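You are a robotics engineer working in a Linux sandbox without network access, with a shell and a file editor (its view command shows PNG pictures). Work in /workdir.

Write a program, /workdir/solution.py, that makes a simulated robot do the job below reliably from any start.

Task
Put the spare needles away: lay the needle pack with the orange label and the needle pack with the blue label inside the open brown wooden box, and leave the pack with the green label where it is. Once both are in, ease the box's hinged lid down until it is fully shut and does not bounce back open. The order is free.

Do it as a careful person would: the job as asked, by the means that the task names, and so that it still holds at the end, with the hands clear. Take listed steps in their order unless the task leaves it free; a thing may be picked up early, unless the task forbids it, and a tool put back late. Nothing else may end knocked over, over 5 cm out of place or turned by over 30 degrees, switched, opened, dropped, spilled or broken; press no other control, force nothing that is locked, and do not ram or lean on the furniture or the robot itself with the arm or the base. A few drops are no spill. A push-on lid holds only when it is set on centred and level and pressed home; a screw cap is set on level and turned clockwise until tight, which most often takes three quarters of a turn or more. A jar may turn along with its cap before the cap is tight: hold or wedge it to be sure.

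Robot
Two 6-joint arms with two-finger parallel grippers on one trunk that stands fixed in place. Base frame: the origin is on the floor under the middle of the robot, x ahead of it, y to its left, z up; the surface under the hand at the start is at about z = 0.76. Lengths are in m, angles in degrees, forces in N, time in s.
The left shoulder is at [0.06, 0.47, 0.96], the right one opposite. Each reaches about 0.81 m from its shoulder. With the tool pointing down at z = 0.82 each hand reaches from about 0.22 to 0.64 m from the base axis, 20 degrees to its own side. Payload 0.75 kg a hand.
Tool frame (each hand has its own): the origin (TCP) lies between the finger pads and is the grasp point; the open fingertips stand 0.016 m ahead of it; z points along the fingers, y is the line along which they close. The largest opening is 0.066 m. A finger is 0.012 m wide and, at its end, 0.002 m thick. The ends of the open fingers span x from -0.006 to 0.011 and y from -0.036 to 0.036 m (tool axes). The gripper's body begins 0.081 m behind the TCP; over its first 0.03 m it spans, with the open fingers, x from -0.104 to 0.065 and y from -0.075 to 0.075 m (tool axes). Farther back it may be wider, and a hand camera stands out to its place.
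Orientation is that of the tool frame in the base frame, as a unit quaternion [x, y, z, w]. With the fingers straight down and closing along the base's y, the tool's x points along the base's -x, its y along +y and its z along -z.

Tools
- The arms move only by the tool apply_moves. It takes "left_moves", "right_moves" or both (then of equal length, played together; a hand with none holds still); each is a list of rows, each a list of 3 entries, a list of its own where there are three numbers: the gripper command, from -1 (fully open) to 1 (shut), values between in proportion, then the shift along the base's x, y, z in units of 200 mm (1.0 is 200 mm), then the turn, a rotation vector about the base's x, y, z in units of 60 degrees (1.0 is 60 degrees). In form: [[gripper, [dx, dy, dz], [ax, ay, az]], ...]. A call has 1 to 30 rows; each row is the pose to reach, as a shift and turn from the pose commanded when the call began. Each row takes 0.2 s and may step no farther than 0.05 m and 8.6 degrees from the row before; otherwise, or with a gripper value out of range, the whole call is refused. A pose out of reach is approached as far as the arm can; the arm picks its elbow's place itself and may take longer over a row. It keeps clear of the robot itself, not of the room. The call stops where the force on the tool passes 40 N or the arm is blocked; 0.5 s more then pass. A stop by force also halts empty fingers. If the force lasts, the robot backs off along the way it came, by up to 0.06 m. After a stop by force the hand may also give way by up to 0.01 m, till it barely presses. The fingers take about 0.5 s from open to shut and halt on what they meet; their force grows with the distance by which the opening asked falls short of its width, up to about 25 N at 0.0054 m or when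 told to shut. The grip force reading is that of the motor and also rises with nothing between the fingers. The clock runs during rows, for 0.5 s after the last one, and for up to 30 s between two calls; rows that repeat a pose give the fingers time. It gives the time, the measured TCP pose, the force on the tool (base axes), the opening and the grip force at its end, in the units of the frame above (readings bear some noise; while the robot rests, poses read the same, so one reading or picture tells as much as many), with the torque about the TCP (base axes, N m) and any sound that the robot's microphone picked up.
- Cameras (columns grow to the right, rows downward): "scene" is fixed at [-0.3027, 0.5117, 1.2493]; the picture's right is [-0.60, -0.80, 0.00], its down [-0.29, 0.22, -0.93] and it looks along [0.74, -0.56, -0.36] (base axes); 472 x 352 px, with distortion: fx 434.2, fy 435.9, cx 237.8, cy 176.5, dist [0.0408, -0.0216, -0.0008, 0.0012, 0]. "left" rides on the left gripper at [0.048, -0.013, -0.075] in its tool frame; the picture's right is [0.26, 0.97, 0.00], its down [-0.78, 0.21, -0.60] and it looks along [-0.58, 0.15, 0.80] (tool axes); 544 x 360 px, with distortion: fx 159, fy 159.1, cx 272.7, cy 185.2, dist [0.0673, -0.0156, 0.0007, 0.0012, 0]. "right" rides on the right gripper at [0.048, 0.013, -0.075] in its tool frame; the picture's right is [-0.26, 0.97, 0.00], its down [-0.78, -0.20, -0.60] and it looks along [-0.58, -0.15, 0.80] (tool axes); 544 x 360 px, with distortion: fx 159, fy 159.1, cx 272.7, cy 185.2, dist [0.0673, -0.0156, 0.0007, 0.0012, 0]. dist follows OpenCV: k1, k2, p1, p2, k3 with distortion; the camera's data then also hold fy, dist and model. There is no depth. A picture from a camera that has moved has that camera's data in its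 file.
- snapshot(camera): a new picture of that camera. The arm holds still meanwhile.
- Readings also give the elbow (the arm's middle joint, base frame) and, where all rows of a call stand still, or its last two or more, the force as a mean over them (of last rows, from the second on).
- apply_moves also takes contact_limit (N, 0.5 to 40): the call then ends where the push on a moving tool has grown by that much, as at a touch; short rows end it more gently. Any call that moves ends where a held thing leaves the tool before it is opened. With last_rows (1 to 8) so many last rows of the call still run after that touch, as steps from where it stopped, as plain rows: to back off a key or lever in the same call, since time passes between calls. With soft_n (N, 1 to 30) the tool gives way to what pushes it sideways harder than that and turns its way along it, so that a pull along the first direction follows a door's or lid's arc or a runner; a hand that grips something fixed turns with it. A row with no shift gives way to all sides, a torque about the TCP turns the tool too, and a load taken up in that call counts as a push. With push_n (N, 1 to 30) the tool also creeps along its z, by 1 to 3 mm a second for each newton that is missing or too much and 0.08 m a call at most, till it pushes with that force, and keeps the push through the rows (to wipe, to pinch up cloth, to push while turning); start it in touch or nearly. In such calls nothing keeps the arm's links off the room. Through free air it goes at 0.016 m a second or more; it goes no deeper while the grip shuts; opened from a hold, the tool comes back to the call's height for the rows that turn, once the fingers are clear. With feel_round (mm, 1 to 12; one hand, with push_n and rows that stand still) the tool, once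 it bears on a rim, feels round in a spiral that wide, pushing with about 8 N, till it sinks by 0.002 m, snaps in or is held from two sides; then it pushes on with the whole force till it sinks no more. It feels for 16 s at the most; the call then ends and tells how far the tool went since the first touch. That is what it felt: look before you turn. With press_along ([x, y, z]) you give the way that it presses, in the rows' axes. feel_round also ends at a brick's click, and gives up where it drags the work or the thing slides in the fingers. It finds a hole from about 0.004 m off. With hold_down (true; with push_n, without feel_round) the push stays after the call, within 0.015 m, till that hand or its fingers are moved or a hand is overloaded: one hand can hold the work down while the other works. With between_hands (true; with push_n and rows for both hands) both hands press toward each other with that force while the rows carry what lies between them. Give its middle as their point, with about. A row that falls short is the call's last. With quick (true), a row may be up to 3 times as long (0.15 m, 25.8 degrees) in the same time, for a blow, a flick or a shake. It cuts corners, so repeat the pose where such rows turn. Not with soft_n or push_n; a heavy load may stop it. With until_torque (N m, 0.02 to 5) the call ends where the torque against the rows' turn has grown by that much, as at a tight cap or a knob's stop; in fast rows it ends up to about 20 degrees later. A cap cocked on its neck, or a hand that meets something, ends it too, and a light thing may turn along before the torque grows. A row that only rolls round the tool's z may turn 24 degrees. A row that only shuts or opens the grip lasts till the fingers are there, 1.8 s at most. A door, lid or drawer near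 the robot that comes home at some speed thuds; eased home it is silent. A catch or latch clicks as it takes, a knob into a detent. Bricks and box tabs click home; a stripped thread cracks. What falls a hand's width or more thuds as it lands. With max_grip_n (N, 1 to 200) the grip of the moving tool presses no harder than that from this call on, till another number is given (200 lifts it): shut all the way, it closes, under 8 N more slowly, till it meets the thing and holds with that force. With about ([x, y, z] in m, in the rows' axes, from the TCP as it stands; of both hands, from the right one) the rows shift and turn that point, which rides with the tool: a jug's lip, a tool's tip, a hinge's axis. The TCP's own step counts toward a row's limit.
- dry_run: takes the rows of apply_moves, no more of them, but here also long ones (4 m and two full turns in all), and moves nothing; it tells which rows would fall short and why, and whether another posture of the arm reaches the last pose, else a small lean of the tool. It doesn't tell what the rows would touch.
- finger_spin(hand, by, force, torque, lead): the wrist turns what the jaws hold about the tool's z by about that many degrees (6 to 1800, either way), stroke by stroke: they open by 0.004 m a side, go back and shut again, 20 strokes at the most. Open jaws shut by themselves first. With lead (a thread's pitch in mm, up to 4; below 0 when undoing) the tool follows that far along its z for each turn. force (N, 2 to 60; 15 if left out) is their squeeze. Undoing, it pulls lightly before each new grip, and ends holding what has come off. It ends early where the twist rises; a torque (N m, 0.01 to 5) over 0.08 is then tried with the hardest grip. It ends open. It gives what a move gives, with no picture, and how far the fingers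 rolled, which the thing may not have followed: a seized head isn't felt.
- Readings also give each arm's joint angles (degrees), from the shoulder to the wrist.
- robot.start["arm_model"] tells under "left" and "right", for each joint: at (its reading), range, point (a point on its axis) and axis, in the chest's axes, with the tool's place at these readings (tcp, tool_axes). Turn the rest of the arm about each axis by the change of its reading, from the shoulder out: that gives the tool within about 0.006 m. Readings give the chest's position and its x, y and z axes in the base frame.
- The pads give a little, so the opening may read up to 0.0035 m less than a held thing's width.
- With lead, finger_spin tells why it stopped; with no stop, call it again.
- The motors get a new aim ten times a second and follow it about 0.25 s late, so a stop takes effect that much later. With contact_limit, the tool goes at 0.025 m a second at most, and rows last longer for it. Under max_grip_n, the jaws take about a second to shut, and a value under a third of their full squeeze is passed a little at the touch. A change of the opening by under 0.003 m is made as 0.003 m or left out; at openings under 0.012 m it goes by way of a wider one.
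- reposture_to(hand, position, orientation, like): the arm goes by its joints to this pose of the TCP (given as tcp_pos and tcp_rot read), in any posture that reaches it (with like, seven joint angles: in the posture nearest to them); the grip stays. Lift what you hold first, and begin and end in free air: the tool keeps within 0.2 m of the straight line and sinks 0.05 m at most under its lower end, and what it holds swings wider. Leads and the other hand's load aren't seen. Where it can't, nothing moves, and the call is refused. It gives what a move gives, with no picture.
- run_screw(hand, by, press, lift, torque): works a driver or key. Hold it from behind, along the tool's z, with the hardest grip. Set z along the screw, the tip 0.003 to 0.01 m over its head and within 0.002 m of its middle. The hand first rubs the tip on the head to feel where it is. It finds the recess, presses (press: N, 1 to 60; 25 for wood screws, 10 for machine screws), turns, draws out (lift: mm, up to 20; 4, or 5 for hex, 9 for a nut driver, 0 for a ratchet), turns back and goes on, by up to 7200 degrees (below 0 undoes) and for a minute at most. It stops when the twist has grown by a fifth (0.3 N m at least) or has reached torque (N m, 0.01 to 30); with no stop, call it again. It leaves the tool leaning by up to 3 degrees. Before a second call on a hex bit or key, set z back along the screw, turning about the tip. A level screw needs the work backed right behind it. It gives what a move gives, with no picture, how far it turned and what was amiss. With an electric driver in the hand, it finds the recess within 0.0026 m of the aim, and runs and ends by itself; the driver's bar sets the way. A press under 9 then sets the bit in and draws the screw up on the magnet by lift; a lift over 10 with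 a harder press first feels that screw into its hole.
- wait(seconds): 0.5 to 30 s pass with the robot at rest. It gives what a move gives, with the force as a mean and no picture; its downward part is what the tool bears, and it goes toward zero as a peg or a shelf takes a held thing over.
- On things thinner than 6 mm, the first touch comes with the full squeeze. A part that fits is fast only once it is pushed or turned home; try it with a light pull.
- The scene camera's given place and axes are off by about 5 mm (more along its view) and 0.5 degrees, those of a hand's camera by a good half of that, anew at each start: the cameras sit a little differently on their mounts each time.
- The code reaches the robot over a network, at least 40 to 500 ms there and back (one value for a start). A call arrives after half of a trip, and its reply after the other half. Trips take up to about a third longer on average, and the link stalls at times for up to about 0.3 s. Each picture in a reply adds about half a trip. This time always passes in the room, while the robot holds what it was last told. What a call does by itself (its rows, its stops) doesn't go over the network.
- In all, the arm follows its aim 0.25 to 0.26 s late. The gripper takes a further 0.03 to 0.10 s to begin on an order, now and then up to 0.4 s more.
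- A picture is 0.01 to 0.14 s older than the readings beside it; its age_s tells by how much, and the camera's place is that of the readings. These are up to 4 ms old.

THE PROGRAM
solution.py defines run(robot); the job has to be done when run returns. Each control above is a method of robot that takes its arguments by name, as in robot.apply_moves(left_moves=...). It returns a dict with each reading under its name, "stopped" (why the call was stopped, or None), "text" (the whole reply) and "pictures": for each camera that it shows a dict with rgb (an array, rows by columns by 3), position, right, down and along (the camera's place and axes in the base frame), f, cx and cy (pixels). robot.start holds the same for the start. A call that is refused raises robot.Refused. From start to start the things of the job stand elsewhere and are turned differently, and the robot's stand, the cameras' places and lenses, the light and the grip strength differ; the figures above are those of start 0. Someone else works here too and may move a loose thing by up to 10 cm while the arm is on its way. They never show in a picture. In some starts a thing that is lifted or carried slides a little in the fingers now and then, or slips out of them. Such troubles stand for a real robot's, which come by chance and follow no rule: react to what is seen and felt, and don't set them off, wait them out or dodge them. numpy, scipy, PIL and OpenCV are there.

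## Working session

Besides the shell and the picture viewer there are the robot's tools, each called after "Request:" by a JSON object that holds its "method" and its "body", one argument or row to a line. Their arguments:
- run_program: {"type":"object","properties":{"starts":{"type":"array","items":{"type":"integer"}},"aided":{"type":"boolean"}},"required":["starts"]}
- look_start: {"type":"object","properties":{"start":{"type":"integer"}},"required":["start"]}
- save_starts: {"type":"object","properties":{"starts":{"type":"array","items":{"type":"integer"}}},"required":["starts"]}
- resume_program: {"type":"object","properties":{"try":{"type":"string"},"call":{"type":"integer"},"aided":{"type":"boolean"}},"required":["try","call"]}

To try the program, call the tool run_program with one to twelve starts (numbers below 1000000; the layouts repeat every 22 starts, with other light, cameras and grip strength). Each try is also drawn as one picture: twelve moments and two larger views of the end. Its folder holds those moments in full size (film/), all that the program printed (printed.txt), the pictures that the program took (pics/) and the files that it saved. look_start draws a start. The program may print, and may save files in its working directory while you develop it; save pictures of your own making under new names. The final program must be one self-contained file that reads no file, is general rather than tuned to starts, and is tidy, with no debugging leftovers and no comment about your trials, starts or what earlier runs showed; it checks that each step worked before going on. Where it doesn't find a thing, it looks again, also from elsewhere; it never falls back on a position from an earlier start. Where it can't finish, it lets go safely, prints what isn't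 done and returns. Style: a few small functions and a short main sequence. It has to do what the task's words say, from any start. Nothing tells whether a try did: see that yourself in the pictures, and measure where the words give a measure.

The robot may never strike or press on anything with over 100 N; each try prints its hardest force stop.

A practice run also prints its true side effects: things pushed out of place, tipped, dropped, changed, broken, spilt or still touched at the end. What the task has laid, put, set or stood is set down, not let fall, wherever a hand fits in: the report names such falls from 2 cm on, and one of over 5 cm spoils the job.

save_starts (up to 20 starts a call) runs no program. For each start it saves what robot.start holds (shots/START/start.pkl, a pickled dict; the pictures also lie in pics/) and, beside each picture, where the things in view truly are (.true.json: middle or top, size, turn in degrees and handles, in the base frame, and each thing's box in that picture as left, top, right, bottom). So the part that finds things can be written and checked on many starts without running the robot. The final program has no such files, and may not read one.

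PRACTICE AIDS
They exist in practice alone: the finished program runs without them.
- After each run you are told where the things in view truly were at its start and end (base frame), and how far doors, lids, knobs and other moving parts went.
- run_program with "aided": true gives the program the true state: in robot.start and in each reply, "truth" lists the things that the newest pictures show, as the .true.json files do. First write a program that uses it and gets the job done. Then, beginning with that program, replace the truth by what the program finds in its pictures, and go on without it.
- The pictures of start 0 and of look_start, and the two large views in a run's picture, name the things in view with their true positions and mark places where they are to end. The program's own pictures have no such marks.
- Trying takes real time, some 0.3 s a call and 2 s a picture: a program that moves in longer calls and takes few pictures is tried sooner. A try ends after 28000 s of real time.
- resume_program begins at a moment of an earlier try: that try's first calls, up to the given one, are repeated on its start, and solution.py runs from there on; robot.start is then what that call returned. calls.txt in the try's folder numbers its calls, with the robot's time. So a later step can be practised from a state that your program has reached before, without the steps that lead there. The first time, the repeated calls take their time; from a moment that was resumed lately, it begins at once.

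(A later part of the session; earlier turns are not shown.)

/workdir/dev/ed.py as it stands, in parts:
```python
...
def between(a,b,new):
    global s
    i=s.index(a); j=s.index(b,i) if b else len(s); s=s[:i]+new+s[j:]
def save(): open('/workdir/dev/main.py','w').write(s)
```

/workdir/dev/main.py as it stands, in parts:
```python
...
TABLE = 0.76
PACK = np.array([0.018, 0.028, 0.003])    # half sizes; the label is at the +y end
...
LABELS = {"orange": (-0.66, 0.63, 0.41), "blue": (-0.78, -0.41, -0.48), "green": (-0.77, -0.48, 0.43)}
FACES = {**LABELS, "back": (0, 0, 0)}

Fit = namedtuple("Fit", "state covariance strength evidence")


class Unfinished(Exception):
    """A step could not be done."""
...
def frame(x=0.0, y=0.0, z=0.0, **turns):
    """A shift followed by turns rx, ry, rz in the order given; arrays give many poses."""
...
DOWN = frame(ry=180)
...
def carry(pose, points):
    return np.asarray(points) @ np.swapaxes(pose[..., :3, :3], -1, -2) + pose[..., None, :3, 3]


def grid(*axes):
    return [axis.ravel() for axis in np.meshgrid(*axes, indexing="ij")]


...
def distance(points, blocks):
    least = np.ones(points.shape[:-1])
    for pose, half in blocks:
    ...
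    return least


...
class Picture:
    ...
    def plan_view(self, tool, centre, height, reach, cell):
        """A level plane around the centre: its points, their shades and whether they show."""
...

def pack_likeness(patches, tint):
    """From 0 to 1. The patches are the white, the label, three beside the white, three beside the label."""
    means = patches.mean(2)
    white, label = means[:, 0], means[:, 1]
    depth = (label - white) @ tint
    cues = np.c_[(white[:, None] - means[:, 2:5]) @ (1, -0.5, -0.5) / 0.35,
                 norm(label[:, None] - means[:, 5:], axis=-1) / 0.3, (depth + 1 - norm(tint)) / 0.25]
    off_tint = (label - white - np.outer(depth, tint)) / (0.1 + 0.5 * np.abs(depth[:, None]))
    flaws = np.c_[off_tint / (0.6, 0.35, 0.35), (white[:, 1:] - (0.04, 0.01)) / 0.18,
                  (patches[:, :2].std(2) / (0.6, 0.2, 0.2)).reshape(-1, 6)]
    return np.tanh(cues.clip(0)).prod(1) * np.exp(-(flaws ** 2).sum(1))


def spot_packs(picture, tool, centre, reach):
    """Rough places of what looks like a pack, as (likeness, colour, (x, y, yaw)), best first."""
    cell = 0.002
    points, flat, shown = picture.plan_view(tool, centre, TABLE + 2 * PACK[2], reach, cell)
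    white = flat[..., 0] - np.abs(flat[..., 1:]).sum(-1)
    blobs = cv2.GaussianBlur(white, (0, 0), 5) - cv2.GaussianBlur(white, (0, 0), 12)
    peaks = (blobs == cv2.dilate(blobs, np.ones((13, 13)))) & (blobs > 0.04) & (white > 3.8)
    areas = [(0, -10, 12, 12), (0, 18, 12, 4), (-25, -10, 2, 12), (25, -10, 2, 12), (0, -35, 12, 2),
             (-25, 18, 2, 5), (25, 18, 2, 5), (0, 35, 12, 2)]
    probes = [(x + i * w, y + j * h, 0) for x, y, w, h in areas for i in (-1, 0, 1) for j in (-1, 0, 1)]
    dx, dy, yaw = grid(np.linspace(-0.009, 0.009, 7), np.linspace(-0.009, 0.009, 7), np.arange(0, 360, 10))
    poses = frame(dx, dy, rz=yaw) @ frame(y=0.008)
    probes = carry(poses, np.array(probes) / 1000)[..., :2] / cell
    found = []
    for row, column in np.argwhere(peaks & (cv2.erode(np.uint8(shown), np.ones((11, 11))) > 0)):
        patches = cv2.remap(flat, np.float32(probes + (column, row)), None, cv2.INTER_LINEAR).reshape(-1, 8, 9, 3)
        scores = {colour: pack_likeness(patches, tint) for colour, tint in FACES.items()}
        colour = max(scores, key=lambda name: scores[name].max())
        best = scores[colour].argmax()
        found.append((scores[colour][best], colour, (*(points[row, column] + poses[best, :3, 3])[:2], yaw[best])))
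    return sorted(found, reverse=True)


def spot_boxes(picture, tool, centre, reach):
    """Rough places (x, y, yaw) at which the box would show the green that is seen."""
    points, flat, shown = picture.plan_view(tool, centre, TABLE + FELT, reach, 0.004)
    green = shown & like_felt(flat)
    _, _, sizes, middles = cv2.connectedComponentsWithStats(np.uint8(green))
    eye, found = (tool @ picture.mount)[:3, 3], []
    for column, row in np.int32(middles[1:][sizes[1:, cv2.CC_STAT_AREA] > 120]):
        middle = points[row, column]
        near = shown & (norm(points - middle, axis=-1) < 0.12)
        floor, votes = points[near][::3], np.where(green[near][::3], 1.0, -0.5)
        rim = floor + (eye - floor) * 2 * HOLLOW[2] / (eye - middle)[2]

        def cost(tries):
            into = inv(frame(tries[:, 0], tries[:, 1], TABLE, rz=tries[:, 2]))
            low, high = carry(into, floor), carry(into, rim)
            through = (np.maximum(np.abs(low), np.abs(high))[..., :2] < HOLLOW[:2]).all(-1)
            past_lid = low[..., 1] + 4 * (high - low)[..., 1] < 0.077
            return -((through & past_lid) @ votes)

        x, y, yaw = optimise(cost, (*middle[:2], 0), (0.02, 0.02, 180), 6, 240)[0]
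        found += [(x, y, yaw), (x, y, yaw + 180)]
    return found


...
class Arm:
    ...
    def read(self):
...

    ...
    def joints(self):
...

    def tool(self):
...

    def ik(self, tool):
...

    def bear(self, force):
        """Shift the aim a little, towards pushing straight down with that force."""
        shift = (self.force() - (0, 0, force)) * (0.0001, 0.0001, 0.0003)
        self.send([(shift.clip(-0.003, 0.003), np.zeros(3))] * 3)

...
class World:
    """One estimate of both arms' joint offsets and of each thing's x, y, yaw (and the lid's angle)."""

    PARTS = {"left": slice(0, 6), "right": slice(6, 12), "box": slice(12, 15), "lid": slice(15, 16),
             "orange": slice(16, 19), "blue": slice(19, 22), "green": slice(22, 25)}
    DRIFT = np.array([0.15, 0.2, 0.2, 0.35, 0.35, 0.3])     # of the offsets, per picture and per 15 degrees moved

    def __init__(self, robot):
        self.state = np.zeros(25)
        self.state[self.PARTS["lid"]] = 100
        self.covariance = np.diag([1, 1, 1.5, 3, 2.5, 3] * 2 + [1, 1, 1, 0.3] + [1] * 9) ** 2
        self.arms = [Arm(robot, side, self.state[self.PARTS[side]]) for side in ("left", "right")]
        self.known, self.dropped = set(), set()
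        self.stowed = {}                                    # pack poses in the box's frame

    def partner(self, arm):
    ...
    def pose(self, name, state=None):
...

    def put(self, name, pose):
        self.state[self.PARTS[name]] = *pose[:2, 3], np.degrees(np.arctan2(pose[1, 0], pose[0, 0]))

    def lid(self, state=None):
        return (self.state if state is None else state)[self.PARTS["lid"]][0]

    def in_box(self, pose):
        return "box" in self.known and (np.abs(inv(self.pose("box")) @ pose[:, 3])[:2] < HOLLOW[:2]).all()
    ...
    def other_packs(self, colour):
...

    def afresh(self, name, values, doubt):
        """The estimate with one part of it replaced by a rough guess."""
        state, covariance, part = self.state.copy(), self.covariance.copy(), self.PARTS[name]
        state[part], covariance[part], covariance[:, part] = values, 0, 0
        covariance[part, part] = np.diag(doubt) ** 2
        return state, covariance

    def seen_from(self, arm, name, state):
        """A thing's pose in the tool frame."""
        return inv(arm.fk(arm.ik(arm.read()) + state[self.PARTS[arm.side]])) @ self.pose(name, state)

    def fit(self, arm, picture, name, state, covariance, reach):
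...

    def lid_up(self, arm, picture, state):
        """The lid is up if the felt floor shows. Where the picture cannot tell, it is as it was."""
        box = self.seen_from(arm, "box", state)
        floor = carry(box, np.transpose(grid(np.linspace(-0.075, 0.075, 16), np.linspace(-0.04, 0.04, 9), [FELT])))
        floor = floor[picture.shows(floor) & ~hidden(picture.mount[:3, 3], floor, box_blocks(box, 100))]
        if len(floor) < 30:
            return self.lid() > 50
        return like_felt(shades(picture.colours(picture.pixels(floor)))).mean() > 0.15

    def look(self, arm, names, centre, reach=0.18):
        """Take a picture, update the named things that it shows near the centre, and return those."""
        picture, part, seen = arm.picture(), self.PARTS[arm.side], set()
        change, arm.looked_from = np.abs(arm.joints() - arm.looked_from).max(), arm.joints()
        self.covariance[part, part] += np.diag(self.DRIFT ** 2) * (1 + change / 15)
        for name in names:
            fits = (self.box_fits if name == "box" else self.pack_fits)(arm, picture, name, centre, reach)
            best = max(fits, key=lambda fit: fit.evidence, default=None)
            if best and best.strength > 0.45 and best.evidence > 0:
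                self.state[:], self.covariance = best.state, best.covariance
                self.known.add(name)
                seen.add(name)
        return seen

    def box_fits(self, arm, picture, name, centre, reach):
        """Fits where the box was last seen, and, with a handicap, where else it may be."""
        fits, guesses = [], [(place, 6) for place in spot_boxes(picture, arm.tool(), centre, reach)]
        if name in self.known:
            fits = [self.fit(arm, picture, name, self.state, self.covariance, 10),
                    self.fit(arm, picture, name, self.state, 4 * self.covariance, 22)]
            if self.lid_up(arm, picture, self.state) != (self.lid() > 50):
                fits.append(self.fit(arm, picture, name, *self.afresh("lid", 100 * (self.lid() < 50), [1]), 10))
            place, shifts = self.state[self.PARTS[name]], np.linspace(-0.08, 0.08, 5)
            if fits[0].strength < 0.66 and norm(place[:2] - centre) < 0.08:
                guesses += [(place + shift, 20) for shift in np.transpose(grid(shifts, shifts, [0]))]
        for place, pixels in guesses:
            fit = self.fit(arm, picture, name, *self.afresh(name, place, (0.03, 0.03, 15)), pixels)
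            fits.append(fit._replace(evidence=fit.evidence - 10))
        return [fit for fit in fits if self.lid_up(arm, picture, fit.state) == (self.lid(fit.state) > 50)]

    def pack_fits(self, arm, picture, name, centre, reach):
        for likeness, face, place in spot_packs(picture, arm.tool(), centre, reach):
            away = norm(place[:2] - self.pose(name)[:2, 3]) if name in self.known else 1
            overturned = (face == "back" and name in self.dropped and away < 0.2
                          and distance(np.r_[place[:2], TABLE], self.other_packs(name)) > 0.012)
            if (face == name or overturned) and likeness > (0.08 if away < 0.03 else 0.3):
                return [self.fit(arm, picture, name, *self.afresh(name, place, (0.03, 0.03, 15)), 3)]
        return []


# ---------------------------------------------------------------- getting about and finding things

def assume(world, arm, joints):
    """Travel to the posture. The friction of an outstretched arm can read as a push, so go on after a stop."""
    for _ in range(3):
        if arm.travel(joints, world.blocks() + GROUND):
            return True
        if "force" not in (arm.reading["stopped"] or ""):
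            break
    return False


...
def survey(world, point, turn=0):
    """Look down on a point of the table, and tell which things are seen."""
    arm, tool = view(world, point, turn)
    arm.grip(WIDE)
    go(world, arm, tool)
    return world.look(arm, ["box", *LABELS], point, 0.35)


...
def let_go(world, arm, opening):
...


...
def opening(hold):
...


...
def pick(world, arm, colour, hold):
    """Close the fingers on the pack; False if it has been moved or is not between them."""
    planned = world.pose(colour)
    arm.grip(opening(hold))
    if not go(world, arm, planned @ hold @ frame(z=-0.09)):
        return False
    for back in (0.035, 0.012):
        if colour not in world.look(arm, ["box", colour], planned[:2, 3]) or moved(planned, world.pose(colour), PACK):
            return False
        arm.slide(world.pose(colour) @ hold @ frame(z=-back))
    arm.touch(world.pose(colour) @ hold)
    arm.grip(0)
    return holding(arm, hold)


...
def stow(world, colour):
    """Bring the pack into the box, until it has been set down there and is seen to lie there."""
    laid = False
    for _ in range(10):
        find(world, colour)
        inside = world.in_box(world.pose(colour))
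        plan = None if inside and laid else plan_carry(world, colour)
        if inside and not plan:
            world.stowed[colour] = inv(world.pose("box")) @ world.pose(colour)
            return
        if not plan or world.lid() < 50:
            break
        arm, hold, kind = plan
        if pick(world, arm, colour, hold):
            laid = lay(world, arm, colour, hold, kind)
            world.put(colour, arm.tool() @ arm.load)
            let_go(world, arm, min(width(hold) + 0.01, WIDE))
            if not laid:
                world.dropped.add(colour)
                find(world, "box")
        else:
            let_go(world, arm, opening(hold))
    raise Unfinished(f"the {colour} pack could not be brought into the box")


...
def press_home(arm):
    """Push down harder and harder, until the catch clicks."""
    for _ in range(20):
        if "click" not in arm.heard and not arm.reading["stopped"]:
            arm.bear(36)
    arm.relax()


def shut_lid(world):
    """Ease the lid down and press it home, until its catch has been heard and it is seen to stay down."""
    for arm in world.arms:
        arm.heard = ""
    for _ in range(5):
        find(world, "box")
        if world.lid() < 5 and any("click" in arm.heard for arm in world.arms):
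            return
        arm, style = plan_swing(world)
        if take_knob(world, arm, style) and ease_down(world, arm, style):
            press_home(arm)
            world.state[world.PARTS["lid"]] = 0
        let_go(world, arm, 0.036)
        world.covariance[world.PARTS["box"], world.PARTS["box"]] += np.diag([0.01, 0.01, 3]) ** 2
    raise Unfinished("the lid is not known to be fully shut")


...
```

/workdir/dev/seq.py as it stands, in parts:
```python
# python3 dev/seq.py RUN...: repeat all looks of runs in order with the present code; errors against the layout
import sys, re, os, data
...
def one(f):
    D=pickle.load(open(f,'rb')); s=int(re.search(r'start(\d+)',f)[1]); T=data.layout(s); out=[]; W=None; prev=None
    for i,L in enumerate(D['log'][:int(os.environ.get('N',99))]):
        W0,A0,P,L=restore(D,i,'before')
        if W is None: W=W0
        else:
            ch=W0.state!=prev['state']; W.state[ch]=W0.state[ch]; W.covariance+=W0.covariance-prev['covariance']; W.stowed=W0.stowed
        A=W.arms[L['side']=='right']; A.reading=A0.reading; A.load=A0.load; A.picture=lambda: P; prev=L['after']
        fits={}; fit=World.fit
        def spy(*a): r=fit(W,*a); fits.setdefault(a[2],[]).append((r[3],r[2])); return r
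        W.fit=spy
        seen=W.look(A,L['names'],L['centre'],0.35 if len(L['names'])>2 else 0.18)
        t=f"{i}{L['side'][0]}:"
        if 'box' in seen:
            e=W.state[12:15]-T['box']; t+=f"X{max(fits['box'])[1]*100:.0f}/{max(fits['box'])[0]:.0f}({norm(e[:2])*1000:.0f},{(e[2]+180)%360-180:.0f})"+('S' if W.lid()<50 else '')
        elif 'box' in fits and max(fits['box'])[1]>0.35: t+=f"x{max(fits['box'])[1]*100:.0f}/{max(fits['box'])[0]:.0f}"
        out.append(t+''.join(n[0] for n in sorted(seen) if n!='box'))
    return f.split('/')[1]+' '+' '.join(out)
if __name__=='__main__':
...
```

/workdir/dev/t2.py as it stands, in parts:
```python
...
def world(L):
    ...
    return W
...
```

```bash
cd /workdir && export OMP_NUM_THREADS=1 OPENBLAS_NUM_THREADS=1 && cp dev/main.py dev/main_v5.py && python3 - <<'E'
import sys; sys.path.insert(0,'dev'); from ed import *
rep('''FACES = {**LABELS, "back": (0, 0, 0)}
''','''FACES = {**LABELS, "back": (0, 0, 0)}
# Points on a pack's white, on its label, at three places beside the white and at three beside the label.
PATCHES = np.array([(x + i * w, y + j * h, 6) for x, y, w, h in [
    (0, -10, 12, 12), (0, 18, 12, 4), (-25, -10, 2, 12), (25, -10, 2, 12), (0, -35, 12, 2),
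    (-25, 18, 2, 5), (25, 18, 2, 5), (0, 35, 12, 2)] for i in (-1, 0, 1) for j in (-1, 0, 1)]) / 1000
''')
between("def pack_likeness(","def spot_boxes(",'''def pack_likeness(patches, tint):
    """From 0 to 1, for shades at the PATCHES. Glare may brighten the table on one side of the white."""
    patches = patches.reshape(-1, 8, 9, 3)
    means = patches.mean(2)
    white, label = means[:, 0], means[:, 1]
    depth = (label - white) @ tint
    whiter = np.sort((white[:, None] - means[:, 2:5]) @ (1, -0.5, -0.5) / 0.35)
    cues = np.c_[whiter[:, 0].clip(0.3), whiter[:, 1:],
                 norm(label[:, None] - means[:, 5:], axis=-1) / 0.3, (depth + 1 - norm(tint)) / 0.25]
    off_tint = (label - white - np.outer(depth, tint)) / (0.1 + 0.5 * np.abs(depth[:, None]))
    flaws = np.c_[off_tint / (0.6, 0.35, 0.35), (white[:, 1:] - (0.04, 0.01)) / 0.18,
                  (patches[:, :2].std(2) / (0.6, 0.2, 0.2)).reshape(-1, 6)]
    return np.tanh(cues.clip(0)).prod(1) * np.exp(-(flaws ** 2).sum(1))


def spot_packs(picture, tool, centre, reach, expected):
    """Rough places of what looks like a pack, as (likeness, face, (x, y, yaw)), best first.

    Searches around each white blob, and around the points where a pack's white is expected.
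    """
    cell = 0.002
    points, flat, shown = picture.plan_view(tool, centre, TABLE + 2 * PACK[2], reach, cell)
    white = flat[..., 0] - np.abs(flat[..., 1:]).sum(-1)
    blobs = cv2.GaussianBlur(white, (0, 0), 5) - cv2.GaussianBlur(white, (0, 0), 12)
    peaks = (blobs == cv2.dilate(blobs, np.ones((13, 13)))) & (blobs > 0.04) & (white > 3.8)
    for point in expected:
        peaks |= (np.abs(points - point)[..., :2] < cell / 2).all(-1)
    dx, dy, yaw = grid(np.linspace(-0.012, 0.012, 9), np.linspace(-0.012, 0.012, 9), np.arange(0, 360, 10))
    poses = frame(dx, dy, rz=yaw) @ frame(y=0.008)
    probes = carry(poses, PATCHES)[..., :2] / cell
    found = []
    for row, column in np.argwhere(peaks & (cv2.erode(np.uint8(shown), np.ones((11, 11))) > 0)):
        patches = cv2.remap(flat, np.float32(probes + (column, row)), None, cv2.INTER_LINEAR)
        scores = {face: pack_likeness(patches, tint) for face, tint in FACES.items()}
        face = max(scores, key=lambda name: scores[name].max())
        best = scores[face].argmax()
        found.append((scores[face][best], face, (*(points[row, column] + poses[best, :3, 3])[:2], yaw[best])))
    return sorted(found, reverse=True)


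''')
rep("[1, 1, 1, 0.3] + [1] * 9) ** 2","[9, 9, 999, 0.3] + [9, 9, 999] * 3) ** 2")
between("    def put(self","    def lid(",'''    def put(self, name, pose):
        """Note that a thing has been touched, and is thought to lie at about that pose."""
        part = self.PARTS[name]
        self.state[part] = *pose[:2, 3], np.degrees(np.arctan2(pose[1, 0], pose[0, 0]))
        self.covariance[part, part] += np.diag([0.01, 0.01, 5]) ** 2

''')
between("    def afresh(","    def seen_from(","")
between("    def lid_up(","    def lid_up(",'''    def refit(self, arm, picture, name, place, reach):
        """Fit a thing from a rough place. If it lies where it was last seen, it also serves as a landmark."""
        size, part = len(self.state), self.PARTS[name]
        order = np.r_[:size, part]                          # a copy of the old place goes at the end
        state, covariance = self.state[order], self.covariance[np.ix_(order, order)]
        state[part], covariance[part], covariance[:, part] = place, 0, 0
        covariance[part, part] = np.diag([0.03, 0.03, 15]) ** 2
        state, covariance, strength, evidence = self.fit(arm, picture, name, state, covariance, reach)
        change = np.eye(size + 3)[part] - np.eye(size + 3)[size:]
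        gap, weights = (change @ state + 180) % 360 - 180, inv(change @ covariance @ change.T)
        surprise = gap @ weights @ gap / 2
        if surprise < 8:
            gain = covariance @ change.T @ weights
            state, covariance = state - gain @ gap, covariance - gain @ change @ covariance
        return Fit(state[:size], covariance[:size, :size], strength, evidence - min(surprise, 8))

''')
between("    def look(","# ---------------------------------------------------------------- getting about",'''    def look(self, arm, names, centre, reach=0.18):
        """Take a picture, update the named things that it shows near the centre, and return those."""
        picture, part, seen = arm.picture(), self.PARTS[arm.side], set()
        change, arm.looked_from = np.abs(arm.joints() - arm.looked_from).max(), arm.joints()
        self.covariance[part, part] += np.diag(self.DRIFT ** 2) * (1 + change / 15)
        self.covariance += np.diag(self.CREEP ** 2)
        for name in names:
            fits = (self.box_fits if name == "box" else self.pack_fits)(arm, picture, name, centre, reach)
            best = max(fits, key=lambda fit: fit.evidence, default=None)
            if best and best.strength > 0.45 and best.evidence > 4:
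                self.state[:], self.covariance = best.state, best.covariance
                self.known.add(name)
                seen.add(name)
        return seen

    def box_fits(self, arm, picture, name, centre, reach):
        """Fits where the box was last seen, wherever its felt shows, and, if in doubt, all around."""
        fits = [self.refit(arm, picture, name, place, 6) for place in spot_boxes(picture, arm.tool(), centre, reach)]
        if name in self.known:
            state, shifts = self.state.copy(), np.linspace(-0.08, 0.08, 5)
            state[self.PARTS["lid"]] = 100 * self.lid_up(arm, picture, state)
            fits += [self.fit(arm, picture, name, state, self.covariance, pixels) for pixels in (22, 10)]
            place = state[self.PARTS[name]]
            if fits[-1].strength < 0.66 and norm(place[:2] - centre) < 0.08:
                fits += [self.refit(arm, picture, name, place + shift, 20) for shift in np.transpose(grid(shifts, shifts, [0]))]
        return [fit for fit in fits if self.lid_up(arm, picture, fit.state) == (self.lid(fit.state) > 50)]

    def pack_fits(self, arm, picture, name, centre, reach):
        """Fits at what looks like that pack. One that was dropped may show its plain back."""
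        fits, last = [], self.pose(name)
        for likeness, face, place in spot_packs(picture, arm.tool(), centre, reach, carry(last, [(0, -0.008, 0)])):
            away = norm(place[:2] - last[:2, 3]) if name in self.known else 1
            overturned = (face == "back" and name in self.dropped and away < 0.2
                          and distance(np.r_[place[:2], TABLE], self.other_packs(name)) > 0.012)
            if (face == name or overturned) and likeness > (0.08 if away < 0.03 else 0.3):
                fits.append(self.refit(arm, picture, name, place, 3))
        return fits


''')
rep('''# of the offsets, per picture and per 15 degrees moved
''','''# of the offsets, per picture and per 15 degrees moved
    CREEP = np.r_[[0] * 12, 0.0003, 0.0003, 0.2, 0, [0.0005, 0.0005, 0.5] * 3]    # of the things, per picture
''')
rep('world.look(arm, ["box", *LABELS], point, 0.35)','world.look(arm, [*LABELS, "box"], point, 0.35)')
rep('world.look(arm, ["box", colour], planned[:2, 3])','world.look(arm, [colour, "box"], planned[:2, 3])')
rep('''        world.covariance[world.PARTS["box"], world.PARTS["box"]] += np.diag([0.01, 0.01, 3]) ** 2
''','''        world.put("box", world.pose("box"))
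''')
rep('''        if "click" not in arm.heard and not arm.reading["stopped"]:''','''        if "click" not in arm.heard and not arm.overloaded():''')
rep('''        if "force" not in (arm.reading["stopped"] or ""):''','''        if not arm.overloaded():''')
rep('''    def bear(self, force):''','''    def overloaded(self):
        return "force" in (self.reading["stopped"] or "")

    def bear(self, force):''')
rep('''            let_go(world, arm, opening(hold))
''','''            world.put(colour, world.pose(colour))
            let_go(world, arm, opening(hold))
''')
save()
s=open('dev/seq.py').read()
a=s.index("        if W is None"); b=s.index("        A=W.arms[")
s=s[:a]+'''        if W is None: W=W0; W.covariance=np.diag([1,1,1.5,3,2.5,3]*2+[9,9,999,.3]+[9,9,999]*3)**2
        else:
            for n in (*LABELS,'box'):
                p=W.PARTS[n]
                if (W0.state[p]!=prev['state'][p]).any() or (W0.covariance[p,p]!=prev['covariance'][p,p]).any():
                    if n=='box': W.put(n,W.pose(n))
                    else:
                        a=W.arms[side=='right']; q=a.ik(W0.pose(n)@DOWN)   # carry over the logged estimate's error
                        W.put(n,W.pose('box')@inv(W0.pose('box'))@W0.pose(n)); gone.add(n)
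            if W0.state[15]!=prev['state'][15]: W.state[15]=W0.state[15]
            W.stowed=W0.stowed
        side=L['side']
'''+s[b:]
s=s.replace("out=[]; W=None;","out=[]; W=None; gone=set();").replace("W.look(A,L['names'],","W.look(A,sorted(L['names'],key=lambda n:n=='box'),")
s=s.replace("''.join(n[0] for n in sorted(seen) if n!='box'))","''.join(n[0]+(f\"!{norm((W.state[W.PARTS[n]]-T[n])[:2])*1000:.0f}\" if n not in gone and n in T and norm((W.state[W.PARTS[n]]-T[n])[:2])>.015 else '') for n in sorted(seen) if n!='box')+''.join('-'+n[0] for n in L['seen']-seen if n!='box'))\n        offs.append(np.r_[W.state[:12],W.lid()])\n        SAVE.append(dict(L,after=dict(state=W.state.copy(),covariance=W.covariance.copy(),known=set(W.known),stowed=dict(W.stowed)),seen=seen))")
s=s.replace("gone=set();","gone=set(); offs=[]; SAVE=[];").replace("    return f.split('/')[1]+' '+' '.join(out)","    os.makedirs('runs/R'+f.split('/')[1],exist_ok=True); pickle.dump(dict(D,log=SAVE),open('runs/R'+f.split('/')[1]+'/log.pkl','wb'))\n    return f.split('/')[1]+' '+' '.join(out)+f'  off {np.round(offs[-1][:12],1).tolist()} max {np.abs(np.array(offs)[:,:12]).max():.1f}'")
s=s.replace("X{max(fits['box'])[1]*100:.0f}/{max(fits['box'])[0]:.0f}(","X{max(fits['box'])[1]*100:.0f}(").replace(",{(e[2]+180)%360-180:.0f})",")")
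open('dev/seq.py','w').write(s)
E
time N=19 python3 dev/seq.py 014
```

```text
014_start20 0l:X64(5)bo 1r:X63(2)go 2r:X64(2)o 3r:X68(2)o 4r:X76(2) 5l:X64(4)bo 6l:X69(5)bo 7l:b 8l:b 9l:X62(6) 10l:X62(6)bo 11l:X63(6)bo 12l:X75(7) 13l:X76(8) 14l:X69(27)S 15l:X69(22)S 16l:X69(31)S 17l:X69(24)S 18l:X59(35)S  off [-0.5, 0.5, -1.7, -1.3, 0.6, 1.3, -0.2, 0.1, -0.4, -0.6, -0.5, -0.6] max 2.6
014_start22 0l:X62(14)b!17 1l:X68(5)bgo 2r:X65(6)g!17o 3l:X64(7)o 4l:x38/1o 5r:X65(5)bgo 6l:x44/4o 7r:X71(5)bgo 8r:o 9r:X78(5)go 10r:o 11r:X69(4)go 12r:o 13r:X74(5)go 14r:o 15r:X68(5)go 16r:o 17r:X66(5)go 18r:o  off [0.3, -0.9, 1.7, -0.5, 1.0, 2.0, 2.9, 0.6, -0.7, -4.9, -0.2, 3.6] max 4.9
014_start26 0l:b 1r:X69(4)b 2r:X75(6)bg 3l:X74(5)b 4r:X69(5)b 5r:X84(6)go 6r:X78(7)go 7r:X75(7)o 8r:o 9r:X70(6) 10r:X77(6)bgo 11l:X64(6)b 12l:X72(6)b 13l:X76(7)b 14l:X70(8)b 15l:X98(7)b 16l:X104(8)b 17l:X75(7)b 18l:X90(7)b  off [1.0, -0.2, -0.4, -1.0, -0.2, -2.3, -1.8, 0.1, -1.0, 4.5, 0.2, -3.0] max 4.9
014_start28 0l:X59(5)b!22 1r:X73(7)b!18 2l:X60(8)b!18 3r:X71(2)go 4r:X59(4)go 5r:X54(4)o 6r:o 7r:X66(4) 8r:X77(3)bgo 9l:X61(2)b 10l:X77(2)b 11l:X60(1)b 12l:b 13l:b 14l:X52(2) 15l:X57(2) 16r:X73(1)bgo 17r:X73(1)bgo 18r:X70(2)  off [-0.9, -0.3, -0.0, 1.7, -0.6, -5.1, 0.6, 0.1, -0.9, -2.4, 1.3, -0.2] max 6.2
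014_start36 0l:X46(486)b!21 1l:x46/10b 2l:x41/4b 3r:X72(2)go 4r:X71(2)o 5r:X69(4)o 6r:X68(3)o 7r:X65(2) 8r:X69(3)go 9l:X73(3)b 10l:b 11l:b 12l:X74(5)bo 13r:X67(5)b 14r:X70(6)b 15r:X76(6) 16r:X67(6)bgo 17r:X68(6)bgo 18r:X81(6)  off [0.3, 0.1, -0.4, -0.2, 2.8, -0.7, 0.2, -0.2, -0.5, 1.2, 1.7, -0.7] max 3.3
014_start38 0l:X67(0)b 1l:X67(2)bo 2r:X80(1)go 3r:o 4r:o 5r:X64(1)go 6l:X77(1)o 7l:X73(1)o 8l:X65(1) 9l:X66(1)bo 10l:X76(0)b 11l:X73(2)b 12l:X75(2)b 13l:X72(2)b 14l:X74(1)b 15l:X74(1)b 16l:X70(1)b 17l:X72(1)b 18l:X76(1)b  off [0.7, 0.0, -0.6, -2.4, 0.7, 0.5, -0.8, -0.1, -0.2, 1.8, 1.9, -2.8] max 3.0
real	3m17.118s
user	5m42.506s
sys	0m2.288s
```

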